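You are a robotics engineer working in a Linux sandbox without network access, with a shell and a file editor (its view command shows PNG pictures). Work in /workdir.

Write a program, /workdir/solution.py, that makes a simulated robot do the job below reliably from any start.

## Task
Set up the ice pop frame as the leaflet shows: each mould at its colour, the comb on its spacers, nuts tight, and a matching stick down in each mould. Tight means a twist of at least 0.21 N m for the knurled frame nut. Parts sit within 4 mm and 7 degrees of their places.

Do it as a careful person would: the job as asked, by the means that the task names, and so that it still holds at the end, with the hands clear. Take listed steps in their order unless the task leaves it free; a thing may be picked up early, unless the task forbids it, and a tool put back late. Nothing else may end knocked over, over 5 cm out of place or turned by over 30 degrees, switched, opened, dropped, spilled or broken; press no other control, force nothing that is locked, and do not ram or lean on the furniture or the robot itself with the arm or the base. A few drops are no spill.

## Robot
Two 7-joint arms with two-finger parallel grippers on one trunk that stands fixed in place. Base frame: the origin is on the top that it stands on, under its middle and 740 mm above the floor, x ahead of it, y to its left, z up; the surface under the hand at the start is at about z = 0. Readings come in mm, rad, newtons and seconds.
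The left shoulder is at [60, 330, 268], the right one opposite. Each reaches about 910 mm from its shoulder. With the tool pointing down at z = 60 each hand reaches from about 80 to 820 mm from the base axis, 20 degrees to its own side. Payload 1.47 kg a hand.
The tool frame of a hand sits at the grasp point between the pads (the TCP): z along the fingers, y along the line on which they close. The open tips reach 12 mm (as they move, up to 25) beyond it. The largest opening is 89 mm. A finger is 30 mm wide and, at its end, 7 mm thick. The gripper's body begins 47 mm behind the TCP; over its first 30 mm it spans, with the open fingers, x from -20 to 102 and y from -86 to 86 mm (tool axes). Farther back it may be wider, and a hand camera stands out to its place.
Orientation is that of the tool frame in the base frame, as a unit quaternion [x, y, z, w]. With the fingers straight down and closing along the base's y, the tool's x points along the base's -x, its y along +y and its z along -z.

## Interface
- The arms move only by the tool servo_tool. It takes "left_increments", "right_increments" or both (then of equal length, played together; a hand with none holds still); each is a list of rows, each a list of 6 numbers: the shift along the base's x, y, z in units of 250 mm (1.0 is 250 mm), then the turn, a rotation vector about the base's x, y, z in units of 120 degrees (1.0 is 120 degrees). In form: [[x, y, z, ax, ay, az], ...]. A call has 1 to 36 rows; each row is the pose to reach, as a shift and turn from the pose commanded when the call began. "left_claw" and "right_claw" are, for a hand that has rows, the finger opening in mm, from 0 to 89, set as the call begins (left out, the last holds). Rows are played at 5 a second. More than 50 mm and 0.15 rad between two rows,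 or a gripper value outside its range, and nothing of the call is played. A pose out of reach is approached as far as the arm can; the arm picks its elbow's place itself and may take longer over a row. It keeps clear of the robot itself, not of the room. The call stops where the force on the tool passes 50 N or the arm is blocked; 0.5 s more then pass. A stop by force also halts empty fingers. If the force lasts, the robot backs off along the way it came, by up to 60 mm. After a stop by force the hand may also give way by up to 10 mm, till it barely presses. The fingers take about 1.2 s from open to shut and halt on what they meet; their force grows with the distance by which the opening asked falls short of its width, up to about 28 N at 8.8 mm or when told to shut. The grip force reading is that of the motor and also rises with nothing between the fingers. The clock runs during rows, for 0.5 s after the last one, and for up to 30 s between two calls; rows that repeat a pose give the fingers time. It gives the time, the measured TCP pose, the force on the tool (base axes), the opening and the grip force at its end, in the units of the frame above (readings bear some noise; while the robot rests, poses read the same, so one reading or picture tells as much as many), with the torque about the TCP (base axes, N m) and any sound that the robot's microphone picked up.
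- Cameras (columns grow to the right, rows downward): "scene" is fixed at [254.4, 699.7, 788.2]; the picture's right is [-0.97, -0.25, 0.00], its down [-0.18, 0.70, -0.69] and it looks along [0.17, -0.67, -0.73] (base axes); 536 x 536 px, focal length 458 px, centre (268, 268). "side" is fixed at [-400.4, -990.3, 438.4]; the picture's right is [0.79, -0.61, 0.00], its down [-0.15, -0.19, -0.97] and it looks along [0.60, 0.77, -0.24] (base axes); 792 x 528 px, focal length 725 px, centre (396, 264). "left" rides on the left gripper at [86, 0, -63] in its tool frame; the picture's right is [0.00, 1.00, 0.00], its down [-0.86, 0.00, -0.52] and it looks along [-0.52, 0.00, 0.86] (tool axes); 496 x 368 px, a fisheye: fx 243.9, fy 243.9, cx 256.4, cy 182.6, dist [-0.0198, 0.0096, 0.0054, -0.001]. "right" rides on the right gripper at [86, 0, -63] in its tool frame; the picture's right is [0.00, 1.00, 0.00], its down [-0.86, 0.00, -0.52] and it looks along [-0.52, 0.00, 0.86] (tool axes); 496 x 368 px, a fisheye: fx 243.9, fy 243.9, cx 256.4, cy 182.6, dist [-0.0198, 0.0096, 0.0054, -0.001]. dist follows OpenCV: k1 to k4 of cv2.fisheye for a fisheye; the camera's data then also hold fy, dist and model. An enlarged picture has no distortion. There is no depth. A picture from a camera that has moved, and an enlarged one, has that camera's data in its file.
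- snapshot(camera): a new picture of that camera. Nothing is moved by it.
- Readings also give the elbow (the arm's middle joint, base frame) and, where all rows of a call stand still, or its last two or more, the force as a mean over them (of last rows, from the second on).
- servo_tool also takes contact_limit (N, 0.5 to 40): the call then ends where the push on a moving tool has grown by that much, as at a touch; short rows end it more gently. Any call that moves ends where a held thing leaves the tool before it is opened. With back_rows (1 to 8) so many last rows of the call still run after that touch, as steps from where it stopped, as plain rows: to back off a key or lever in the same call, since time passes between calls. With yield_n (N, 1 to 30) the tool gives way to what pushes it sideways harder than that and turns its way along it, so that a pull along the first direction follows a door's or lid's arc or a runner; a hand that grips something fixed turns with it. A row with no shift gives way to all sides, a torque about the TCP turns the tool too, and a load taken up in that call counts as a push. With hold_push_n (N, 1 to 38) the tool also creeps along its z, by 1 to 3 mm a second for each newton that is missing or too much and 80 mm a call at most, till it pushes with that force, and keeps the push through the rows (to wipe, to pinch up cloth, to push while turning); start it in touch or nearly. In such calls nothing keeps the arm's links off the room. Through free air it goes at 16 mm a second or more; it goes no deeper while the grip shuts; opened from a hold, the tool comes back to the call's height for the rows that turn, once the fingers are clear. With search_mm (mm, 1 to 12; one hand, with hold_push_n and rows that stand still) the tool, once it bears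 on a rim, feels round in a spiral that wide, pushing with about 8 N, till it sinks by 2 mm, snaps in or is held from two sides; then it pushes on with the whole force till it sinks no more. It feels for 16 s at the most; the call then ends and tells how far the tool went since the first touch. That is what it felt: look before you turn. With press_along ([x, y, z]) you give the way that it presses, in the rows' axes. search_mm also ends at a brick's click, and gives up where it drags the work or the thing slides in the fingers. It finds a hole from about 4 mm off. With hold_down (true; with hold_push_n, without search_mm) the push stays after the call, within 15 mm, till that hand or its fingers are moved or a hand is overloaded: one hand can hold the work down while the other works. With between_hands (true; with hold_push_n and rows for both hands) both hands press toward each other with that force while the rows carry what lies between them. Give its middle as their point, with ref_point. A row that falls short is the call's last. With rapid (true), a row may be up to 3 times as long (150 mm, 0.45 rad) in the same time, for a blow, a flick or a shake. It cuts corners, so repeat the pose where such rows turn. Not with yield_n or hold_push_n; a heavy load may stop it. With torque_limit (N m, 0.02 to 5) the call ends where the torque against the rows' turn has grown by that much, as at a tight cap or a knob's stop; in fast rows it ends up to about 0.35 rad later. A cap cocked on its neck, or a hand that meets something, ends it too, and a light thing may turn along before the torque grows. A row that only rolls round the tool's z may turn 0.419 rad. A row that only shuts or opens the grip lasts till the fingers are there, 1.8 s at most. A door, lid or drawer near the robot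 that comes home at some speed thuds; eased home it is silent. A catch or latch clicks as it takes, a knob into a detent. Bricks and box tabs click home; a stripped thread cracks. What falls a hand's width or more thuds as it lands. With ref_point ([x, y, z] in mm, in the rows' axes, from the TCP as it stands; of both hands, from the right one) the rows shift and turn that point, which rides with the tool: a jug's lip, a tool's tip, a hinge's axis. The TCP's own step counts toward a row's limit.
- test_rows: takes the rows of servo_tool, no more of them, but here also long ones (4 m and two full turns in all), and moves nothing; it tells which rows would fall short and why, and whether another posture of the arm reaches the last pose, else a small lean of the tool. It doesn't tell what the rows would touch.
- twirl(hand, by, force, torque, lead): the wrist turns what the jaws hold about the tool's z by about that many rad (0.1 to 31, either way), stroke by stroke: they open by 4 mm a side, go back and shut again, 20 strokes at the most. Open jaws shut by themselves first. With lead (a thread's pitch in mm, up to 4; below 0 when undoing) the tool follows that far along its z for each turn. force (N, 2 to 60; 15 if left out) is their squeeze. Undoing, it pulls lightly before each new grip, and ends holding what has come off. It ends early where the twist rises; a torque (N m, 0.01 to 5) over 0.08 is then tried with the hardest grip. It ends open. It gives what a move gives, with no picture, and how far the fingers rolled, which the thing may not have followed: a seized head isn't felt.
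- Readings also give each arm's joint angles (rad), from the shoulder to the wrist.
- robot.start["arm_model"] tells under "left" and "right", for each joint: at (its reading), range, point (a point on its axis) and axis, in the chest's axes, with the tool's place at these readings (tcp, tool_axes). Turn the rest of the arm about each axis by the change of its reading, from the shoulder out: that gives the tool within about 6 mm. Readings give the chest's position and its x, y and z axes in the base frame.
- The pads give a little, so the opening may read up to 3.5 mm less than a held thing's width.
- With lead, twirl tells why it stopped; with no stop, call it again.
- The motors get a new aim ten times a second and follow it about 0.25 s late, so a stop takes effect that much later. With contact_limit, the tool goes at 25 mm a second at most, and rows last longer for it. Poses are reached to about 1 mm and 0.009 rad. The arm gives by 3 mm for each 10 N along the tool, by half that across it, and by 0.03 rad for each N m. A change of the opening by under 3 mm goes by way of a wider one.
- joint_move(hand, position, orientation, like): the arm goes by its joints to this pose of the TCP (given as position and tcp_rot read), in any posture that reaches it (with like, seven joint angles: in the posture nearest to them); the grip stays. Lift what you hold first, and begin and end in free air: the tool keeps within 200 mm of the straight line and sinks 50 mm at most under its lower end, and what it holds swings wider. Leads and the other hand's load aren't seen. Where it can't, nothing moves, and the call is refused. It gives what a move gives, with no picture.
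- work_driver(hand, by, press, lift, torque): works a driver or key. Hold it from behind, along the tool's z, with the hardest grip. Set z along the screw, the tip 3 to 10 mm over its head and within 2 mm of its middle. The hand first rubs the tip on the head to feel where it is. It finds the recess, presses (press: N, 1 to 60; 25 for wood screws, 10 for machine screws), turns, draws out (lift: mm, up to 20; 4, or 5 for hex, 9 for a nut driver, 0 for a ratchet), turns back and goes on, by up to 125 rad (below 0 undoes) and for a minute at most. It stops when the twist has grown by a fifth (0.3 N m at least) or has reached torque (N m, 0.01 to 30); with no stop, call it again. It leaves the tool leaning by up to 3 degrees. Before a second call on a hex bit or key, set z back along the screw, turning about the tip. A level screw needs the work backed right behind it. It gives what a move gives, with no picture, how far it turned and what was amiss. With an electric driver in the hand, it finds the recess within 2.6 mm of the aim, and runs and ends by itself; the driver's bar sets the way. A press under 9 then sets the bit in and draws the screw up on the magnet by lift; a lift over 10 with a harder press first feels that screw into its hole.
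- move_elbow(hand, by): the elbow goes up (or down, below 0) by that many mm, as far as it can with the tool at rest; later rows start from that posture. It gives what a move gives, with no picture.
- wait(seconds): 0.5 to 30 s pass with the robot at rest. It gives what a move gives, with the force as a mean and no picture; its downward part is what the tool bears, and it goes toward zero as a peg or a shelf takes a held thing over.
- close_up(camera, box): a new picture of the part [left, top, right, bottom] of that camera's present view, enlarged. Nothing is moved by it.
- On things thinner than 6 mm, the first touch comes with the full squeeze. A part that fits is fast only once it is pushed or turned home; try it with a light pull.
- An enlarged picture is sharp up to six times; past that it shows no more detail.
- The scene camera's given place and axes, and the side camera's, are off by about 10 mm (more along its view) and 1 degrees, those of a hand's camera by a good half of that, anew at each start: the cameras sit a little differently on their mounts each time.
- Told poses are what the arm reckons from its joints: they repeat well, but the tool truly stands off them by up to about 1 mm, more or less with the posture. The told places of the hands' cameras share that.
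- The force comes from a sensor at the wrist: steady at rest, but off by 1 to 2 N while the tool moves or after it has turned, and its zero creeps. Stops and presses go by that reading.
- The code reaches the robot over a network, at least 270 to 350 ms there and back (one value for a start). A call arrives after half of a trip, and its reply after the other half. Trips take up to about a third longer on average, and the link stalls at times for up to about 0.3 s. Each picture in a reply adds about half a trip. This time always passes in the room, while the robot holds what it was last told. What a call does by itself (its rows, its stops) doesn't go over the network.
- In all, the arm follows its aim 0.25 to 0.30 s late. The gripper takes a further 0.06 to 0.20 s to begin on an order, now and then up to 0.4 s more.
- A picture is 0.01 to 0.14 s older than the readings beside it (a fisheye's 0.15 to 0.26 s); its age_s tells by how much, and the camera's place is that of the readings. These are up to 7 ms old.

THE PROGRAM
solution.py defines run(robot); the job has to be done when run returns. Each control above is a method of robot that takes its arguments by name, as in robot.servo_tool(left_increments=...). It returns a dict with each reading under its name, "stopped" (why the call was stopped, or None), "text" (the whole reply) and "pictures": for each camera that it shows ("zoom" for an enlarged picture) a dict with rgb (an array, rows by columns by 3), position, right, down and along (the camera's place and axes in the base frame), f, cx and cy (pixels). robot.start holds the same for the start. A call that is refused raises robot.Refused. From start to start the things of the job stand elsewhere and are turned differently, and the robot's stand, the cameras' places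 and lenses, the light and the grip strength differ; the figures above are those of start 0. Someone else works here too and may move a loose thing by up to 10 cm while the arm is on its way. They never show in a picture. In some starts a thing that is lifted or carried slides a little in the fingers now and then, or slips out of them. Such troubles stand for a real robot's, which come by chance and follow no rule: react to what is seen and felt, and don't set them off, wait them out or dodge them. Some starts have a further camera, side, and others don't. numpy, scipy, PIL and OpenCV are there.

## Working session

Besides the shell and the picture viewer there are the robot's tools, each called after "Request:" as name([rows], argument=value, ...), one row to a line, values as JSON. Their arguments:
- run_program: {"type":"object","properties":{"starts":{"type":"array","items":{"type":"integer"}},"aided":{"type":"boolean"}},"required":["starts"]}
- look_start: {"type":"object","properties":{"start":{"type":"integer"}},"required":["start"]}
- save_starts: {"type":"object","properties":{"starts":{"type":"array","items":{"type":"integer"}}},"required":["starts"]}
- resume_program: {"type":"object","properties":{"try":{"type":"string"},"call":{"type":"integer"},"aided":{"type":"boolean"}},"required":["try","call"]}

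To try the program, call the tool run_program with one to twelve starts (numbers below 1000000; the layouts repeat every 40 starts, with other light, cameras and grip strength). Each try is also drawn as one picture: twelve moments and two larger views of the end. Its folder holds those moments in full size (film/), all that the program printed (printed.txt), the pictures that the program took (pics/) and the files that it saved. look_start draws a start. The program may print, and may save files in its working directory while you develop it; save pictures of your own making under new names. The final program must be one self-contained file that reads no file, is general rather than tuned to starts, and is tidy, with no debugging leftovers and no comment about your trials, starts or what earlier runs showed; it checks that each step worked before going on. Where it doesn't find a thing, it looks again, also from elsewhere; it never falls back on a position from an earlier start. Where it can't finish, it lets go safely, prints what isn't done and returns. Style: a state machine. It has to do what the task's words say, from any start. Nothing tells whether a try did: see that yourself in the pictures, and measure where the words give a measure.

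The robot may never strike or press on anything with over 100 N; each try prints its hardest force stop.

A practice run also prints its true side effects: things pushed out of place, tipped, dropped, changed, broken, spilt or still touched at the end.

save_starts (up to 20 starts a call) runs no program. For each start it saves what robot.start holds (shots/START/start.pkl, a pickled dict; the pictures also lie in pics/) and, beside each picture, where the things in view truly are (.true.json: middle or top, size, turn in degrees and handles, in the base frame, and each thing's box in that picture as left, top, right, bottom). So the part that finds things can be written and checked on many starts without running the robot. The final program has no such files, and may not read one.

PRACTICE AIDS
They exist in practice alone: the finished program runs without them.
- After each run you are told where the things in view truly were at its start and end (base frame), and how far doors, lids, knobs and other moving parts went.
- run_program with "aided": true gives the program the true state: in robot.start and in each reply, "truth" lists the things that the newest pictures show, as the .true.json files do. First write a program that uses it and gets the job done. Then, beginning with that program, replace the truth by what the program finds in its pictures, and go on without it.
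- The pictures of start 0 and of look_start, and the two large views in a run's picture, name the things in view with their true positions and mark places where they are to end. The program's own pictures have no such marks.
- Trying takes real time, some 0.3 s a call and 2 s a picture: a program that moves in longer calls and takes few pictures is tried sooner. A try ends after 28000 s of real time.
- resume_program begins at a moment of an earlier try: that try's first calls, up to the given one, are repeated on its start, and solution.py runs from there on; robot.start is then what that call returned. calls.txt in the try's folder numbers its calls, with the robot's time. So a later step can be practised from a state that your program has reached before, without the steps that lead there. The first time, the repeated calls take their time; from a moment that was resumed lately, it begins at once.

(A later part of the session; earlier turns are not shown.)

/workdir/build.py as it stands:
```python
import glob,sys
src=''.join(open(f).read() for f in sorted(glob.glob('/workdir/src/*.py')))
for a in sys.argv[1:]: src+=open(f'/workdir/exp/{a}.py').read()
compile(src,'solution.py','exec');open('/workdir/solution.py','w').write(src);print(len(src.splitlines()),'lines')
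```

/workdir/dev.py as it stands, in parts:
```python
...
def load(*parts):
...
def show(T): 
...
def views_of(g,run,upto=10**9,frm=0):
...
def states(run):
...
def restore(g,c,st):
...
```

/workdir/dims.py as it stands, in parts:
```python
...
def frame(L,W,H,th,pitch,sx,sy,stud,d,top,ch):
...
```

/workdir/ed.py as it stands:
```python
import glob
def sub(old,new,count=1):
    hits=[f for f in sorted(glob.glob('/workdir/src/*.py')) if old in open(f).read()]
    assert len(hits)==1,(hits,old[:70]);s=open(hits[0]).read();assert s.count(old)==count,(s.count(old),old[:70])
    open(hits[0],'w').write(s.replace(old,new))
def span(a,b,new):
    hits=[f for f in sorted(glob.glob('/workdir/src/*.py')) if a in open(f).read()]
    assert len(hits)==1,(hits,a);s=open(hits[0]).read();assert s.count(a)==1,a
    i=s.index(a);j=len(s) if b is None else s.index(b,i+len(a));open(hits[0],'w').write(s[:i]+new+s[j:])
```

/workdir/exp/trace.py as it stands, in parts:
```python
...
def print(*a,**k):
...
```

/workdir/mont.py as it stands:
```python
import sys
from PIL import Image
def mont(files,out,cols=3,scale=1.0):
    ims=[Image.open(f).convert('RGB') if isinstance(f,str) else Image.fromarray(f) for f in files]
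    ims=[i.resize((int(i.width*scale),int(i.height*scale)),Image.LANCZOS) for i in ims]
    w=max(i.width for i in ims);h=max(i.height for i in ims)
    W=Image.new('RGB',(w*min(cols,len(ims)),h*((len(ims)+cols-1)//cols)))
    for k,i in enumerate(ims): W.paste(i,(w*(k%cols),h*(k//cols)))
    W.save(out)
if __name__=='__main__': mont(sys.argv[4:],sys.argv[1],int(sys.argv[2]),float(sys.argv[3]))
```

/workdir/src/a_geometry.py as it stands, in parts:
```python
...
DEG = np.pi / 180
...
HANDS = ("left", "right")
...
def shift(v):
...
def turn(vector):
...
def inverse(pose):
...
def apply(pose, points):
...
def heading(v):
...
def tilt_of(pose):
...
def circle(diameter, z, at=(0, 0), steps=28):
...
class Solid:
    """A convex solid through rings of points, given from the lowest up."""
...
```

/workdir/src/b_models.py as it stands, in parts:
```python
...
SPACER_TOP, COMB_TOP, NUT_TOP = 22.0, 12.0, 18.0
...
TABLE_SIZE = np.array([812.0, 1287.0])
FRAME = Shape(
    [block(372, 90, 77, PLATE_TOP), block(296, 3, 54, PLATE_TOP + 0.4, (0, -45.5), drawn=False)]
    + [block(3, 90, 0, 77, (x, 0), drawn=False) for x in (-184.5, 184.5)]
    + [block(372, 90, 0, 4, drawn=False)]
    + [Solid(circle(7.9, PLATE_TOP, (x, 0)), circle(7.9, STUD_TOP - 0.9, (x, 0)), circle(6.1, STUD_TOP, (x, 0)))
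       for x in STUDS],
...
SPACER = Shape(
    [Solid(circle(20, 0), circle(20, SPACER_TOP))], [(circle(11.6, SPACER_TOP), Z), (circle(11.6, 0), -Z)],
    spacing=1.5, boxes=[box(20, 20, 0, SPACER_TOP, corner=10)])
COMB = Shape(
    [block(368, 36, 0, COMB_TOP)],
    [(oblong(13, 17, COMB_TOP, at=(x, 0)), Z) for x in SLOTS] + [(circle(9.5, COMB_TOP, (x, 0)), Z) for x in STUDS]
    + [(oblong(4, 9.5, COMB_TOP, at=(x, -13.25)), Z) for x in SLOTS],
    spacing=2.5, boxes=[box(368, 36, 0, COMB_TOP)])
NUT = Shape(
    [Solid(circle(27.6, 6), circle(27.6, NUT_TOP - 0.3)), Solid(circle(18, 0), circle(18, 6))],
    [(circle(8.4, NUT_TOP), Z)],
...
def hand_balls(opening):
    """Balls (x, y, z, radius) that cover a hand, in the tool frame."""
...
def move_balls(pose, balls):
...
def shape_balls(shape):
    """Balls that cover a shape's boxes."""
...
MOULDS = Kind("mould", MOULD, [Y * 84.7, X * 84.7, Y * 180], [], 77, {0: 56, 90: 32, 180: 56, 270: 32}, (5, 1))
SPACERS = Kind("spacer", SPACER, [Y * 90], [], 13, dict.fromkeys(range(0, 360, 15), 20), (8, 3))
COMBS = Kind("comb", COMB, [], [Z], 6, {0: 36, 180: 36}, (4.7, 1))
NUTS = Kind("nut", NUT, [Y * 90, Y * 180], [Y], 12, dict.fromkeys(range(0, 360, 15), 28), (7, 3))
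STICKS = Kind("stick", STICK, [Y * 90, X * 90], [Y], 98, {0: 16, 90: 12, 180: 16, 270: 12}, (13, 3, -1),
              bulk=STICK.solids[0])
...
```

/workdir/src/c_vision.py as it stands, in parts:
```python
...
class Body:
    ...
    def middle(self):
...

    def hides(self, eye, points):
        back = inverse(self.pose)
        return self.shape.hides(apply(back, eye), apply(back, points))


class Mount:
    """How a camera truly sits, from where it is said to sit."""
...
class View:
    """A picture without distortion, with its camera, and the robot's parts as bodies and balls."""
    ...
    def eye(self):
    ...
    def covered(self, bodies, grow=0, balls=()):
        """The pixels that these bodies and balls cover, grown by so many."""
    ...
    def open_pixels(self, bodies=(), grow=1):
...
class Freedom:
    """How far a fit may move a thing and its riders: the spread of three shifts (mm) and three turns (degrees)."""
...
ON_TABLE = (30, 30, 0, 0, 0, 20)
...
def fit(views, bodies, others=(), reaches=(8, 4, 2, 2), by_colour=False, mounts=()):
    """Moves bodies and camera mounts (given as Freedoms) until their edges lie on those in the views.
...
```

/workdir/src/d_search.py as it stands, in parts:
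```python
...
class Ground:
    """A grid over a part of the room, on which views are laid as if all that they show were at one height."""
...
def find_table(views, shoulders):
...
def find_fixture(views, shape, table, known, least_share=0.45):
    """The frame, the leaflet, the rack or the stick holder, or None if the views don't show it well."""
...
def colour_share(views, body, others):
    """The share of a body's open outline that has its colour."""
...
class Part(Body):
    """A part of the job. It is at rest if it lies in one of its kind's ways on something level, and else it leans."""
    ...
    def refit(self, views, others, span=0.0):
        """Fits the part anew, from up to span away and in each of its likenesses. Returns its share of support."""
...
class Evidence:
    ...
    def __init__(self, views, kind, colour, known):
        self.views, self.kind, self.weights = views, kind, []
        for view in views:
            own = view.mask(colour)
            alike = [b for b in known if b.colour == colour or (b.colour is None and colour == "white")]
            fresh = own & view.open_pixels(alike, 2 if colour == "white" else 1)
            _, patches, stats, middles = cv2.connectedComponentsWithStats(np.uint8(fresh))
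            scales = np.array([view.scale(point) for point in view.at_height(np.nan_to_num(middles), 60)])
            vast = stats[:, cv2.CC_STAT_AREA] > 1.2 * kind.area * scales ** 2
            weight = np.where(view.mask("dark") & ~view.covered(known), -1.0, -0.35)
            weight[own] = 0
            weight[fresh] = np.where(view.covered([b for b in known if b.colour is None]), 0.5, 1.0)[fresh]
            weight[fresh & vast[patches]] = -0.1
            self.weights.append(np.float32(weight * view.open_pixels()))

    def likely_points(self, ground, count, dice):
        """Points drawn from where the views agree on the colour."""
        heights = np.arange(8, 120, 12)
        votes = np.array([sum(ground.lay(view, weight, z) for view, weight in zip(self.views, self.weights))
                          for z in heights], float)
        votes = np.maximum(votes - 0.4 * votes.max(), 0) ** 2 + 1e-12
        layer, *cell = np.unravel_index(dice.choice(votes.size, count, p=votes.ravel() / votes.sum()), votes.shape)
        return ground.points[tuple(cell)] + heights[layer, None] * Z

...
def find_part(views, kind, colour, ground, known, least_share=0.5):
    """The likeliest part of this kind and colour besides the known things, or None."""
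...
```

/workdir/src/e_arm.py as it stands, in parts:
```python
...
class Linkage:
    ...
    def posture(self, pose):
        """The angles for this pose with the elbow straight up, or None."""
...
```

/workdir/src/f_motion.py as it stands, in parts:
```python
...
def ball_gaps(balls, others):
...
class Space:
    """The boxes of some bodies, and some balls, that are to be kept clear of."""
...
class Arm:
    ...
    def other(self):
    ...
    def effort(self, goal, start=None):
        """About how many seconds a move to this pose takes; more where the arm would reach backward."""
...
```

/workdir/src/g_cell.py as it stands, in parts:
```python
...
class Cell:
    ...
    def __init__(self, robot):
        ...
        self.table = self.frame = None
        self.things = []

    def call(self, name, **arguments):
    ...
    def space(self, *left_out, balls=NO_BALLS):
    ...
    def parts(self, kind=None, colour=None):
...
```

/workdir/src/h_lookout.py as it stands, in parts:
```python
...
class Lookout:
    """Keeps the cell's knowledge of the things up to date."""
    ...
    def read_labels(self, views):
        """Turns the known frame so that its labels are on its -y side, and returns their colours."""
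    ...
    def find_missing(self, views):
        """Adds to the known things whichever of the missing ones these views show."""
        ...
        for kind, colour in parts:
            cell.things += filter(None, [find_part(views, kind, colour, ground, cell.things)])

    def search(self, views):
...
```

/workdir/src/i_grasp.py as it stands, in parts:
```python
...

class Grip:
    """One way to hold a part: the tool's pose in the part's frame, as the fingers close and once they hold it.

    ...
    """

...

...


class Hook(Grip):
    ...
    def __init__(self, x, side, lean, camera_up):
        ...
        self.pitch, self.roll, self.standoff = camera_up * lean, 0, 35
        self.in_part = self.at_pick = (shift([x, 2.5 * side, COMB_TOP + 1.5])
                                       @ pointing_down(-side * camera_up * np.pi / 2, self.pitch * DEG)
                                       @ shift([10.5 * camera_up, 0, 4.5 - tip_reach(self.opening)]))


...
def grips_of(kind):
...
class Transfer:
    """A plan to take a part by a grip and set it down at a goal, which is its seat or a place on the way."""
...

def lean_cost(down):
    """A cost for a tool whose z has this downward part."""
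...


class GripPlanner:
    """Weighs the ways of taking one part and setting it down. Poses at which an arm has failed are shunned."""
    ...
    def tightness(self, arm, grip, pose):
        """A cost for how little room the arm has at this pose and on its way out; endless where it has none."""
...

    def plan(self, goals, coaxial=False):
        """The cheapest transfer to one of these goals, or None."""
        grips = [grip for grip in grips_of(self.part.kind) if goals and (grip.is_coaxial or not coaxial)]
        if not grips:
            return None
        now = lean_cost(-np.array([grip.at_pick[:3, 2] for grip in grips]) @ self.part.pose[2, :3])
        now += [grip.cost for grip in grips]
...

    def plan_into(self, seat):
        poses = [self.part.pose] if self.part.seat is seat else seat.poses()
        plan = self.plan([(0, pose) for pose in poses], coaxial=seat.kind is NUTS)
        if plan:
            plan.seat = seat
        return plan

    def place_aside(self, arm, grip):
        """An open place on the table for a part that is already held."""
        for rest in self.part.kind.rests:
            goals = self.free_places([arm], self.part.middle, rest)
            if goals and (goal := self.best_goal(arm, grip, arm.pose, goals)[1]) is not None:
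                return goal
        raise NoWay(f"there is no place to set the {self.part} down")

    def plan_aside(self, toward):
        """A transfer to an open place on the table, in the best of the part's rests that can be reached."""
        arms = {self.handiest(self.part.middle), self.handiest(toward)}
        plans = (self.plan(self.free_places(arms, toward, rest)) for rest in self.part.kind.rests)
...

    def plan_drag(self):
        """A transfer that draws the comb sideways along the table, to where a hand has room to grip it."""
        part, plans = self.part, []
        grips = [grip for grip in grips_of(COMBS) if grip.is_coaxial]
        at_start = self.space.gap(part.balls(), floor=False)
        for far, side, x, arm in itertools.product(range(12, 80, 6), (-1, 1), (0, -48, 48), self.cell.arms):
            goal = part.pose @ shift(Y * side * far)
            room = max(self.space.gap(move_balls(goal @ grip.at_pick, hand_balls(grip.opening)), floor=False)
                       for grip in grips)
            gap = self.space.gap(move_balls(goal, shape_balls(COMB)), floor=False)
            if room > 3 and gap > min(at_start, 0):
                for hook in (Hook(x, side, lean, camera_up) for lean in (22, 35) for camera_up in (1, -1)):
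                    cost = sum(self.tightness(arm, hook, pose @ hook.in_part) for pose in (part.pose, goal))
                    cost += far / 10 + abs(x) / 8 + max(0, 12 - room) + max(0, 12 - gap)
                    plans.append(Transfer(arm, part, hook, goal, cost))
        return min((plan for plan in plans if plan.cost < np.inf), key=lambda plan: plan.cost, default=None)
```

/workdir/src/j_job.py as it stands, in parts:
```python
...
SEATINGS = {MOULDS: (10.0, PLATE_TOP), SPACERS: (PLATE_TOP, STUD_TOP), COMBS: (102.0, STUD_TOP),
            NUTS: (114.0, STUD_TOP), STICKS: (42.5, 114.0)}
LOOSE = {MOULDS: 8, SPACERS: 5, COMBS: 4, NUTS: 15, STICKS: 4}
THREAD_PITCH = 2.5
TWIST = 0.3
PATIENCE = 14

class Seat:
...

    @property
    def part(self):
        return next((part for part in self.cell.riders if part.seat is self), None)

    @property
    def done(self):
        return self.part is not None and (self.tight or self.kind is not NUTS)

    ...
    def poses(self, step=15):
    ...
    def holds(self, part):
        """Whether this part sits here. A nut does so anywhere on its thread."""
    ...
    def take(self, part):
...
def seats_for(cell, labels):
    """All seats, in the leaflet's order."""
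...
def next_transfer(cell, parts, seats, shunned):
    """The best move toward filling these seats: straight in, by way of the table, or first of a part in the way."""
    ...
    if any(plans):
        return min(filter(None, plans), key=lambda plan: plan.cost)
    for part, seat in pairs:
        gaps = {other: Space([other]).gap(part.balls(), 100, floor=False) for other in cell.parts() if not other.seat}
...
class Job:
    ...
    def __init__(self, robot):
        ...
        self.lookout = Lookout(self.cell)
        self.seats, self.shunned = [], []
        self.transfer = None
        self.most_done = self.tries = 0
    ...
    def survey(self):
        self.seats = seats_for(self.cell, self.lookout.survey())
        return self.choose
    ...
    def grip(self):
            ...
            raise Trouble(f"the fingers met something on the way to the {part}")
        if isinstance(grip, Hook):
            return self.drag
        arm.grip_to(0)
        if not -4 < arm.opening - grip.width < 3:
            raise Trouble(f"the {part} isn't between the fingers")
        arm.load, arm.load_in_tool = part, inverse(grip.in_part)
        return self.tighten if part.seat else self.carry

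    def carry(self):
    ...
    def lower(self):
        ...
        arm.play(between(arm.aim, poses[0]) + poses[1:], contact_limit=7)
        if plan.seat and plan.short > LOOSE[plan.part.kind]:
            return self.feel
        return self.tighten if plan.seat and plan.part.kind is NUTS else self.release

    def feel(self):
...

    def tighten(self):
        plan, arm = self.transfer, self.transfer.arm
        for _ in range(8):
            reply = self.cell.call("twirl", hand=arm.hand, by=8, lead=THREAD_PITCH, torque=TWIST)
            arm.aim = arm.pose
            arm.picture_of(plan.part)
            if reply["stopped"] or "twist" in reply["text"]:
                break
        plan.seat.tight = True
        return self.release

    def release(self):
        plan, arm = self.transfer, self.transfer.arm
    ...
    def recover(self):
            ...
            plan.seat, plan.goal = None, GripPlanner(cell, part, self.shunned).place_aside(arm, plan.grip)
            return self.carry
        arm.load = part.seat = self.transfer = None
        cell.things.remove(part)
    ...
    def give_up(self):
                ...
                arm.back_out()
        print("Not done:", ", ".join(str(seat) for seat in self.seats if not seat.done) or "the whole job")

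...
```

View /workdir/v/a.png

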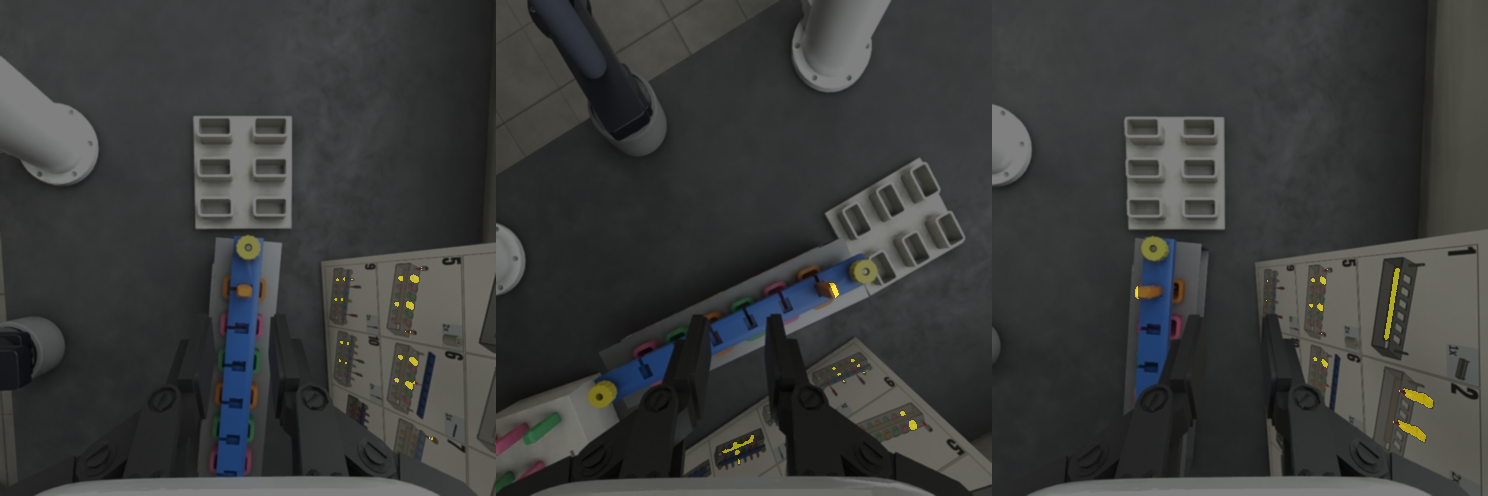

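```bash
cd /workdir && cat > e1.py <<'E'
from ed import *
sub("[Solid(circle(27.6, 6), circle(27.6, NUT_TOP - 0.3)), Solid(circle(18, 0), circle(18, 6))],",
    "[Solid(circle(27.2, 6), circle(27.2, NUT_TOP - 1.5), circle(26, NUT_TOP)), Solid(circle(18, 0), circle(18, 6))],")
sub('''    def hides(self, eye, points):
        back = inverse(self.pose)
''','''    @property
    def heights(self):
        return apply(self.pose, self.shape.corners)[:, 2]

    def hides(self, eye, points):
        back = inverse(self.pose)
''')
sub('''            alike = [b for b in known if b.colour == colour or (b.colour is None and colour == "white")]
            fresh = own & view.open_pixels(alike, 2 if colour == "white" else 1)
''','''            fresh = own & view.open_pixels()
            for body in known:
                if (body.colour or "white") == colour:
                    over = [other for other in known if other.heights.min() > body.heights.max()]
                    fresh &= ~view.covered([body], 2 if colour == "white" else 1) | view.covered(over)
''')
sub("heights = np.arange(8, 120, 12)","heights = np.arange(8, 145, 12)")
sub("STICKS: (42.5, 114.0)}","STICKS: (38.0, 114.0)}")
sub("LOOSE = {MOULDS: 8, SPACERS: 5, COMBS: 4, NUTS: 15, STICKS: 4}\nTHREAD_PITCH = 2.5\nTWIST = 0.3\n",
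    "LOOSE = {MOULDS: 8, SPACERS: 5, COMBS: 4, NUTS: 11, STICKS: 3}\nTHREAD_PITCH = 1.25\nTWIST = 0.36\n")
# seats live in the cell
sub("        self.things = []\n","        self.things, self.seats = [], []\n")
sub("        self.seats, self.shunned = [], []\n","        self.shunned = []\n")
s=open('src/j_job.py').read()
s=s.replace("self.seats = seats_for(self.cell","self.cell.seats = seats_for(self.cell").replace('for seat in self.seats if not seat.done) or','for seat in self.cell.seats if not seat.done) or').replace("self.seats","cell.seats")
open('src/j_job.py','w').write(s)
sub('''            cell.things += filter(None, [find_part(views, kind, colour, ground, cell.things)])
''','''            part = self.find_seated(views, kind, colour) or find_part(views, kind, colour, ground, cell.things)
            cell.things += filter(None, [part])

    def find_seated(self, views, kind, colour):
        """A part of this kind and colour that sits in a seat where none was known, or None."""
        things = self.cell.things
        for seat in self.cell.seats:
            part = Part(kind, colour, seat.pose)
            if seat.holds(part) and not any(map(seat.holds, self.cell.parts())):
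                if part.refit(views, things) > 0.7 and colour_share(views, part, things) > 0.7 and seat.holds(part):
                    return part
        return None
''')
# twirl planning
span("    def plan_into(self, seat):","    def place_aside",'''    def plan_into(self, seat):
        plan = self.plan_twirl() if self.part.seat is seat else self.plan([(0, pose) for pose in seat.poses()])
        if plan:
            plan.seat = seat
        return plan

    def plan_twirl(self):
        """A grip along a nut's axis with room for the wrist's strokes, or None."""
        part, plans = self.part, []
        for arm, grip in itertools.product(self.cell.arms, grips_of(part.kind)):
            pose = part.pose @ grip.in_part
            joints = arm.linkage.posture(pose @ turn(Z * STROKE / 2)) if grip.is_coaxial and not grip.cost else None
            if joints is not None and abs(joints[6]) < 1.5:
                room = [self.tightness(arm, grip, pose @ turn(Z * angle)) for angle in np.linspace(0, STROKE, 5)]
                plans.append(Transfer(arm, part, grip, part.pose, max(room) + joints[6] ** 2 + 0.4 * arm.effort(pose)))
        return cheapest(plans)

''')
sub("        return min((plan for plan in plans if plan.cost < np.inf), key=lambda plan: plan.cost, default=None)\n","        return cheapest(plans)\n")
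sub('''def lean_cost(down):''','''def cheapest(plans):
    return min((plan for plan in plans if plan and plan.cost < np.inf), key=lambda plan: plan.cost, default=None)


def lean_cost(down):''')
sub("class Grip:\n","STROKE = 120 * DEG\n\n\nclass Grip:\n")
sub('''    def plan(self, goals, coaxial=False):
        """The cheapest transfer to one of these goals, or None."""
        grips = [grip for grip in grips_of(self.part.kind) if goals and (grip.is_coaxial or not coaxial)]
        if not grips:
            return None
''','''    def plan(self, goals):
        """The cheapest transfer to one of these goals, or None."""
        if not goals:
            return None
        grips = grips_of(self.part.kind)
''')
sub("        return min(filter(None, plans), key=lambda plan: plan.cost)\n","        return cheapest(plans)\n")
sub('''        if isinstance(grip, Hook):
            return self.drag
''','''        if isinstance(grip, Hook):
            return self.drag
        if part.seat:
            return self.tighten
''')
sub("        return self.tighten if part.seat else self.carry\n","        return self.carry\n")
sub('''        if plan.seat and plan.short > LOOSE[plan.part.kind]:
            return self.feel
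        return self.tighten if plan.seat and plan.part.kind is NUTS else self.release
''','''        return self.feel if plan.seat and plan.short > LOOSE[plan.part.kind] else self.release
''')
span("    def tighten(self):","    def release(self):",'''    def tighten(self):
        """Runs a nut down its thread by some turns. It is tight once the wrist has felt the full twist."""
        plan, arm = self.transfer, self.transfer.arm
        reply = self.cell.call("twirl", hand=arm.hand, by=11 * STROKE, lead=THREAD_PITCH, torque=TWIST)
        arm.aim = arm.pose
        plan.seat.tight = "rose to the torque" in (reply["stopped"] or "")
        run_down = reply["fingers rolled"] * THREAD_PITCH / (2 * np.pi)
        plan.goal = shift(-Z * min(run_down, plan.goal[2, 3] - plan.seat.pose[2, 3])) @ plan.goal
        return self.release

''')
E
python3 e1.py && python3 d20.py && python3 d9.py runs/012_start{33,15,16} 2>&1 | cut -c1-170
```

```text
3 orange stick (361.7 101.2 41.5 | -0.20 -0.05 84.99)
score at truth [271.68145593] 433.47152310919995
0.8771428571428571 (361.8 102.5 37.0 | -0.23 -0.05 85.28) 0.9715639810426541
385 [362.07947377 105.98248494 128.        ]
33 t 15.0 opgogp -133 -133 [] []
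    blue comb [202 195   6] staged None 0.4s
    pink mould [400 468  13] direct left w56/70 p-20 r0 cost 21.4 lean 65 -> [210  65   9] t0 0.1s
15 t 14.8 opgogp -87 -85 [] []
    blue comb [157 -74   6] direct right w36/43 p0 r0 cost 12.6 lean 0 -> [276 -75 102] t0 0.0s
    white spacer [ 149 -317   11] staged None 1.6s
    white spacer [-21  90  11] direct left w20/27 p-10 r0 cost 24.7 lean 10 -> [267  94  80] t0 0.8s
    yellow nut [ -26 -255    9] direct right w28/42 p-30 r0 cost 16.2 lean 30 -> [ 285 -244  113] t0 0.4s
    yellow nut [ 11 221   9] direct right w28/42 p-10 r0 cost 9.0 lean 10 -> [267  94 114] t0 0.2s
16 t 14.9 - -90 95 [] []
    blue comb [ 254 -106    6] staged left w40/40 p22 r0 cost 3.0 lean 22 -> [ 224 -108    0] t0 0.9s
    green mould [365 430  25] staged left w32/46 p40 r0 cost 18.5 lean 45 -> [163 -82   0] t0 1.0s
```

```bash
cd /workdir && cat > top.py <<'E'
import numpy as np,cv2
def top(g,c,extra=(),centre=(250,0),span=900,size=700):
    im=np.full((size,size,3),60,np.uint8);k=size/span
    P=lambda p:np.int32(np.stack([size/2-(p[...,1]-centre[1])*k,size/2-(p[...,0]-centre[0])*k],-1))
    col=dict(orange=(255,140,0),pink=(255,90,160),green=(60,200,90),blue=(60,110,255),yellow=(240,220,40),white=(240,240,240))
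    for b in [c.table]+sorted(c.things,key=lambda b:b.heights.max()):
        for s in b.shape.solids: cv2.polylines(im,[cv2.convexHull(P(g['apply'](b.pose,s.corners)))],True,col.get(b.colour,(170,170,170)),1,cv2.LINE_AA)
    for b in c.trunk: cv2.circle(im,tuple(P(b)),int(b[3]*k),(110,110,110),1)
    for b in extra: cv2.circle(im,tuple(P(b)),int(b[3]*k),(255,60,60),1)
    return im
E
cat > cache.py <<'E'
from dev import *
import os
def cell(g,run):
    """the cell after the survey of that run"""
    f=f'{run}/states.pkl'
    if not os.path.exists(f):
        globals().update(g);c,V=views_of(g,run);Lk=Lookout(c)
        F=[View(p,Mount()) for n,p in c.robot.start['pictures'].items() if n not in HANDS]
        c.table=table=find_table(V[:2]+F,[a.linkage.shoulder for a in c.arms]);G=Ground(table.pose,TABLE_SIZE,5.0)
        comb=find_part(V,COMBS,'blue',G,[],0);M=[Freedom(a.mount,(4,4,10,.7,.7,.7),np.eye(4)) for a in c.arms]
        fit(V,[Freedom(comb,ON_TABLE)],[],(12,8,5,3),True,M)
        K=c.things=[comb];c.frame=find_fixture(V,FRAME,table,K);K.append(c.frame)
        fit(V,[Freedom(b,ON_TABLE) for b in K],K,(4,3,2,2),mounts=M);comb.refit(V,K);Lk.find_missing(V);Lk.look=lambda *a,**k:None
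        try: Lk.read_labels(V)
        except Trouble: pass
        pickle.dump((V[-1].n,'survey',[(next(k for k,v in g.items() if v is b.shape),b.colour,b.pose,getattr(b,'at_rest',None),False) for b in c.things+[c.table]],[a.mount.pose for a in c.arms],None),open(f,'wb'))
    st=states(run)[0];c,V=views_of(g,run,st[0],st[0]+1);restore(g,c,st);return c
E
cat > d21.py <<'E'
from cache import *
from top import top
g=load();globals().update(g)
mont([top(g,cell(g,f'runs/012_start{s}')) for s in (33,15)],'v/a.png',2,1)
E
python3 d21.py
```

```text
(no output)
```

View /workdir/v/a.png

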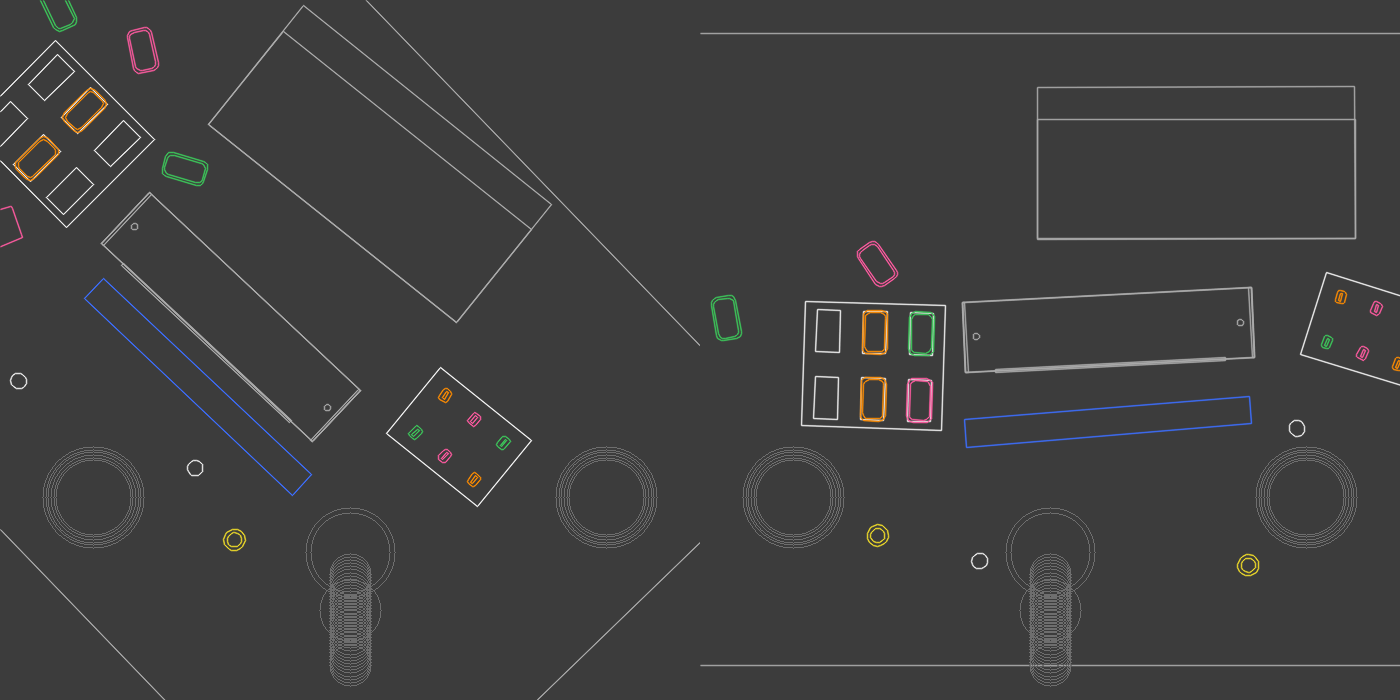

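```bash
cd /workdir && cat > d21.py <<'E'
from cache import *
g=load();globals().update(g)
c=cell(g,'runs/012_start15');p=min(c.parts(SPACERS),key=lambda p:p.middle[1]);P=GripPlanner(c,p,[]);R=[]
name=lambda b:next(k for k,v in g.items() if v is b.shape)
for grip in grips_of(SPACERS):
    pose=p.pose@grip.at_pick
    if pose[2,2]>-.26: continue
    balls=hand_balls(grip.opening);st=[(0,balls),(0,hand_balls(grip.width)),(12,balls),(25,balls)]
    B=np.vstack([move_balls(pose@shift(-Z*b),h) for b,h in st])
    R.append((P.space.gap(B,floor=False)+min(0,P.space.gap(B)-1),grip,pose,B))
R.sort(key=lambda r:-r[0])
for gap,grip,pose,B in R[:14]:
    o=sorted([(round(Space([b]).gap(B,floor=False),1),name(b)) for b in c.things if b is not p]+[(round(ball_gaps(B,c.trunk).min()-12,1),'trunk')])[:2]
    J=[a.linkage.posture(pose) for a in c.arms]
    print('%.1f'%gap,grip.pitch,grip.opening,grip.cost,'yaw %.0f'%(heading(pose[:3,0])/DEG),[(float(a),b) for a,b in o],[j is not None and round(float(a.gap(P.space,j,hand_balls(grip.opening))),1) for a,j in zip(c.arms,J)],[round(float(P.tightness(a,grip,pose)),1) for a in c.arms])
E
python3 d21.py
```

```text
-0.3 -30 27.0 17.0 yaw 4 [(0.9, 'HOLDER'), (3.5, 'STICK')] [-0.1, 0.1] [inf, inf]
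-3.9 -20 27.0 17.0 yaw 4 [(-1.4, 'HOLDER'), (7.8, 'trunk')] [-1.4, False] [inf, inf]
-4.9 -30 34 4.0 yaw 4 [(-2.0, 'HOLDER'), (1.4, 'trunk')] [-1.9, -2.0] [inf, inf]
-4.9 -30 27.0 9.0 yaw 4 [(-2.0, 'HOLDER'), (1.4, 'trunk')] [-1.9, -2.0] [inf, inf]
-5.2 -20 27.0 13.0 yaw 4 [(-2.1, 'HOLDER'), (5.4, 'trunk')] [-2.1, False] [inf, inf]
-5.2 -20 34 4.0 yaw 19 [(-2.1, 'FRAME'), (-1.8, 'trunk')] [-1.5, False] [inf, inf]
-5.2 -20 27.0 9.0 yaw 19 [(-2.1, 'FRAME'), (-1.8, 'trunk')] [-1.8, False] [inf, inf]
-5.6 -30 27.0 13.0 yaw 4 [(-0.0, 'HOLDER'), (3.6, 'STICK')] [-4.4, -4.2] [inf, inf]
-6.1 -10 27.0 17.0 yaw 19 [(-2.6, 'trunk'), (-0.5, 'FRAME')] [-2.8, False] [inf, inf]
-6.3 -10 27.0 17.0 yaw 49 [(-2.6, 'FRAME'), (-2.5, 'trunk')] [-2.6, False] [inf, inf]
-6.7 -30 34 0.0 yaw 4 [(-2.9, 'HOLDER'), (-2.0, 'trunk')] [-2.9, -2.9] [inf, inf]
-6.7 -30 27.0 5.0 yaw 4 [(-2.9, 'HOLDER'), (-2.0, 'trunk')] [-2.9, -2.9] [inf, inf]
-7.4 -40 27.0 17.0 yaw 4 [(-3.2, 'HOLDER'), (-3.1, 'trunk')] [-3.1, -3.2] [inf, inf]
-8.8 -10 27.0 13.0 yaw 19 [(-3.9, 'trunk'), (-0.3, 'FRAME')] [-3.9, False] [inf, inf]
```

```bash
cd /workdir && cat > e1.py <<'E'
from ed import *
sub("dict.fromkeys(range(0, 360, 15), 20)","dict.fromkeys(range(0, 360, 5), 20)")
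sub("dict.fromkeys(range(0, 360, 15), 28)","dict.fromkeys(range(0, 360, 5), 28)")
span("    def plan_drag(self):",None,'''    def plan_drag(self):
        """A transfer that draws the comb along the table, to where a hand has room to grip it."""
        part, options, plans = self.part, [], []
        grips = [grip for grip in grips_of(COMBS) if grip.is_coaxial]
        least = min(0, self.space.gap(part.balls(), floor=False))
        for far, side, along in itertools.product(range(12, 80, 6), (-1, 1), range(-60, 61, 15)):
            half_way, goal = [part.pose @ shift([share * along, share * side * far, 0]) for share in (0.5, 1)]
            room = max(self.space.gap(move_balls(goal @ grip.at_pick, hand_balls(grip.opening)), floor=False)
                       for grip in grips)
            gap = min(self.space.gap(move_balls(pose, shape_balls(COMB)), floor=False) for pose in (half_way, goal))
            if room > 3 and gap > least:
                options.append(((far + abs(along)) / 10 + max(0, 12 - room) + max(0, 12 - gap), side, goal))
        options.sort(key=lambda option: option[0])
        for (cost, side, goal), x, arm in itertools.product(options[:6], (0, -48, 48), self.cell.arms):
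            for hook in (Hook(x, side, lean, camera_up) for lean in (22, 35) for camera_up in (1, -1)):
                tightness = sum(self.tightness(arm, hook, pose @ hook.in_part) for pose in (part.pose, goal))
                plans.append(Transfer(arm, part, hook, goal, cost + tightness + abs(x) / 8))
        return cheapest(plans)
''')
E
python3 e1.py; cat > d22.py <<'E'
from cache import *
import time,sys
g=load();globals().update(g)
for run in sys.argv[1:]:
    c=cell(g,run);print(run);seats=c.seats=seats_for(c,'orange pink green orange green pink'.split())
    for k in range(30):
        todo=[s for s in seats if not s.done]
        if not todo: break
        todo=[s for s in todo if (s.kind,s.colour)==(todo[0].kind,todo[0].colour)]
        parts=[p for p in c.parts(todo[0].kind,todo[0].colour) if not p.seat or p.seat in todo];t=time.time()
        try: tr=next_transfer(c,parts,todo,[])
        except Trouble as e: print('   FAIL',e);break
        p=tr.part
        if not tr.seat or tr.cost>10 or time.time()-t>4 or p.seat: print('   ',p,np.int32(p.middle),'twirl' if p.seat else 'direct' if tr.seat else 'staged','%s w%d/%d p%d r%d cost %.1f lean %.0f -> %s t%.0f'%(tr.arm.hand,tr.grip.width,tr.grip.opening,tr.grip.pitch,tr.grip.roll,tr.cost,180-tilt_of(p.pose@tr.grip.in_part)/DEG,np.int32(tr.goal[:3,3]),tilt_of(tr.goal)/DEG),'%.1fs'%(time.time()-t))
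        if p.seat: p.seat.tight=True
        p.pose=tr.goal;p.at_rest=True
        if tr.seat: tr.seat.take(p)
E
python3 d22.py runs/012_start{33,15,16,32,3,25} runs/010_start{6,12}
```

```text
runs/012_start33
    pink mould [400 468  13] direct left w56/70 p-20 r0 cost 21.4 lean 65 -> [210  65   9] t0 0.1s
   FAIL the blue comb can't be gripped as it seems to lie
runs/012_start15
    white spacer [-21  90  11] direct left w20/27 p-10 r0 cost 23.8 lean 10 -> [267  94  80] t0 4.6s
    white spacer [ 149 -317   11] direct right w20/34 p-30 r0 cost 25.9 lean 30 -> [ 285 -244   79] t0 2.2s
    blue comb [157 -74   6] direct right w36/43 p0 r0 cost 12.6 lean 0 -> [276 -75 102] t0 0.0s
    yellow nut [267  94 123] twirl right w28/42 p0 r0 cost 0.6 lean 0 -> [267  94 114] t0 0.4s
    yellow nut [ -26 -255    9] direct right w28/42 p-30 r0 cost 16.2 lean 30 -> [ 285 -244  113] t0 1.4s
    yellow nut [ 285 -244  122] twirl right w28/42 p0 r0 cost 0.7 lean 0 -> [ 285 -244  113] t0 0.4s
runs/012_start16
    green mould [365 430  25] staged left w32/46 p40 r0 cost 18.5 lean 45 -> [463 137   0] t0 0.4s
    blue comb [ 254 -106    6] staged left w40/40 p22 r0 cost 3.0 lean 22 -> [ 224 -108    0] t0 0.9s
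    yellow nut [354 139 122] twirl right w28/42 p0 r0 cost 1.0 lean 0 -> [354 139 113] t0 0.5s
    yellow nut [ 354 -200  123] twirl right w28/42 p0 r0 cost 0.9 lean 0 -> [ 354 -200  114] t0 0.4s
runs/012_start32
    white spacer [282 100  18] direct right w20/34 p-40 r0 cost 21.6 lean 52 -> [367 129  79] t0 0.9s
    yellow nut [367 129 122] twirl right w28/42 p0 r0 cost 1.0 lean 0 -> [367 129 113] t0 0.3s
    yellow nut [ 378 -210  123] twirl right w28/42 p0 r0 cost 1.0 lean 0 -> [ 378 -210  114] t0 0.4s
runs/012_start3
    orange mould [580 461  13] staged left w56/70 p70 r0 cost 17.0 lean 15 -> [608 392   0] t0 0.2s
    pink mould [636 599  13] staged left w56/70 p80 r0 cost 2.7 lean 5 -> [594 491   9] t85 0.1s
    pink mould [631 512  13] staged left w56/63 p70 r-10 cost 35.5 lean 15 -> [630 492   0] t0 0.1s
    yellow nut [354  -1 123] twirl right w28/42 p0 r0 cost 1.1 lean 0 -> [354  -1 114] t0 0.5s
    yellow nut [353 338 122] twirl left w28/42 p0 r0 cost 1.8 lean 0 -> [353 338 113] t0 0.2s
runs/012_start25
    yellow nut [252  33 123] twirl right w28/42 p0 r0 cost 0.9 lean 0 -> [252  33 114] t0 0.6s
    yellow nut [527 233 122] twirl left w28/42 p0 r0 cost 1.7 lean 0 -> [527 233 113] t0 0.2s
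runs/010_start6
    green mould [161 434  42] direct left w56/70 p-20 r0 cost 10.7 lean 20 -> [348  90  10] t0 0.7s
    green mould [387 249  36] staged right w56/70 p-30 r0 cost 8.2 lean 19 -> [472 111   0] t0 0.8s
    yellow nut [333 186 123] twirl right w28/42 p0 r0 cost 1.3 lean 0 -> [333 186 114] t0 0.4s
    yellow nut [ 387 -148  122] twirl right w28/42 p0 r0 cost 0.8 lean 0 -> [ 387 -148  113] t0 0.5s
runs/010_start12
    green mould [340 427  13] staged left w56/70 p50 r0 cost 16.2 lean 35 -> [163 -82   0] t0 0.3s
    blue comb [258 -35   6] direct right w36/43 p0 r0 cost 12.2 lean 0 -> [377 -40 102] t0 0.0s
    yellow nut [ 378 -210  123] twirl right w28/42 p0 r0 cost 1.4 lean 0 -> [ 378 -210  114] t0 0.4s
    yellow nut [376 129 122] twirl left w28/42 p0 r0 cost 1.1 lean 0 -> [376 129 113] t0 0.4s
```

```bash
cd /workdir && cat > d21.py <<'E'
from cache import *
g=load();globals().update(g)
c=cell(g,'runs/012_start33');part=c.parts(COMBS)[0]
c.things=[b for b in c.things if b.shape is not SPACER];P=GripPlanner(c,part,[]);print(show(inverse(c.frame.pose)@part.pose))
grips=[grip for grip in grips_of(COMBS) if grip.is_coaxial]
for far,along in ((30,0),(36,-15),(42,-30)):
    goal=part.pose@shift([along,-far,0])
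    print(far,along,max(P.space.gap(move_balls(goal @ grip.at_pick, hand_balls(grip.opening)), floor=False) for grip in grips),P.space.gap(move_balls(goal, shape_balls(COMB)), floor=False),[min(P.tightness(a,gr,goal@gr.at_pick) for gr in grips) for a in c.arms])
    for x,lean,up in itertools.product((0,48),(15,22,35),(1,-1)):
        h=Hook(x,-1,lean,up);o=[]
        for pose in (part.pose,goal):
            T=pose@h.in_part;J=[a.linkage.posture(T) for a in c.arms]
            o+=['%.1f'%P.space.gap(move_balls(T,hand_balls(h.opening))),[j is not None and round(float(a.gap(P.space,j,hand_balls(h.opening))),1) for a,j in zip(c.arms,J)]]
        if far==36: print('  ',x,lean,up,o)
E
python3 d21.py; python3 - <<'E'
from lay import things
for s in (5,7,11,16,19,23,29,31,33,37,1,12,14,15,35,36):
    T=things(s);f=[t for t in T if 'frame' in t['name']][0];c=[t for t in T if 'comb' in t['name']][0]
    import numpy as np
    a=np.radians(f['yaw']);d=np.array(c['centre'])-f['centre'];print(s,np.round([d[0]*np.cos(a)+d[1]*np.sin(a),-d[0]*np.sin(a)+d[1]*np.cos(a)]),round((c['yaw']-f['yaw']+90)%180-90),np.int32(c['centre']),end=' | ')
print([t for t in things(32) if 'spacer' in t['name']])
E
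```

```text
(30.5 -94.0 0.0 | 0.00 -0.00 -0.08)
30 0 7.6662742370268155 30.0 [inf, np.float64(3.0753828209461602)]
36 -15 13.626814598463241 30.0 [inf, np.float64(3.5182959196731907)]
   0 15 1 ['8.8', [False, 8.8], '-4.6', [False, -4.6]]
   0 15 -1 ['8.8', [False, 8.8], '-24.9', [False, -24.9]]
   0 22 1 ['-0.5', [False, -0.5], '-34.8', [False, -34.7]]
   0 22 -1 ['-0.5', [False, -0.5], '-34.8', [False, -34.7]]
   0 35 1 ['-54.3', [False, -54.3], '-83.9', [False, -83.9]]
   0 35 -1 ['-54.3', [False, -54.3], '-83.9', [False, -83.9]]
   48 15 1 ['8.8', [False, 8.5], '-0.3', [False, -0.3]]
   48 15 -1 ['8.8', [False, 8.5], '-18.6', [False, -18.6]]
   48 22 1 ['8.8', [False, 8.8], '-28.7', [False, -28.7]]
   48 22 -1 ['8.8', [False, 8.8], '-28.7', [False, -28.7]]
   48 35 1 ['-35.1', [False, -35.0], '-68.5', [False, -68.5]]
   48 35 -1 ['-35.1', [False, -35.0], '-68.5', [False, -68.5]]
42 -30 18.735554790216085 30.0 [inf, np.float64(3.8370436273746904)]
5 [   7. -108.] 9 [236 202   6] | 7 [ 30. 109.] -5 [250  20   6] | 11 [  5. -94.] -1 [254  59   6] | 16 [  76. -100.] 5 [ 254 -106    6] | 19 [   3. -108.] 7 [224 -18   6] | 23 [  57. -101.] 2 [278 -95   6] | 29 [ 104. -112.] -5 [292  68   6] | 31 [  35. -114.] 5 [171  -6   6] | 33 [ 30. -94.] 0 [202 195   6] | 37 [  9. -97.] 2 [217 -74   6] | 1 [  18. -122.] -11 [252   1   6] | 12 [  -4. -118.] 0 [260 -36   6] | 14 [  11. -118.] 4 [126 -23   6] | 15 [  -7. -118.] 2 [158 -76   6] | 35 [   7. -120.] -10 [224 -55   6] | 36 [  33. -120.] 2 [306 211   6] | [{'name': 'spacer', 'centre': [284.0, 100.0, 11.0], 'size': [20.0, 20.0, 22.0], 'yaw': -78.0, 'tilt': 0, 'foot_top_z': [0.0, 22.0], 'box': [241, 45, 255, 57]}, {'name': 'spacer', 'centre': [267.0, -190.0, 11.0], 'size': [20.0, 20.0, 22.0], 'yaw': -161.0, 'tilt': 0, 'foot_top_z':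 [0.0, 22.0], 'box': [82, 54, 100, 70]}]
```

```bash
cd /workdir && cat > e1.py <<'E'
from ed import *
sub('''        self.in_part = self.at_pick = (shift([x, 2.5 * side, COMB_TOP + 1.5])
''','''        self.cost = abs(x) / 8 + abs(lean - 22) / 2
        rise = max(1.5, (4.7 - 11 * np.sin(lean * DEG)) / np.cos(lean * DEG))
        self.in_part = self.at_pick = (shift([x, 2.5 * side, COMB_TOP + rise])
''')
sub("for lean in (22, 35) for camera_up","for lean in (22, 16, 12, 32) for camera_up")
sub("cost + tightness + abs(x) / 8))","cost + tightness + hook.cost))")
E
python3 e1.py; python3 d22.py runs/012_start33 | head -4;  python3 build.py logtail trace
```

```text
runs/012_start33
    pink mould [400 468  13] direct left w56/70 p-20 r0 cost 21.4 lean 65 -> [210  65   9] t0 0.1s
    blue comb [202 195   6] staged right w40/40 p12 r0 cost 25.2 lean 12 -> [176 219   0] t0 0.7s
    yellow nut [408 277 123] twirl left w28/42 p0 r0 cost 1.4 lean 0 -> [408 277 114] t0 0.5s
2207 lines
```

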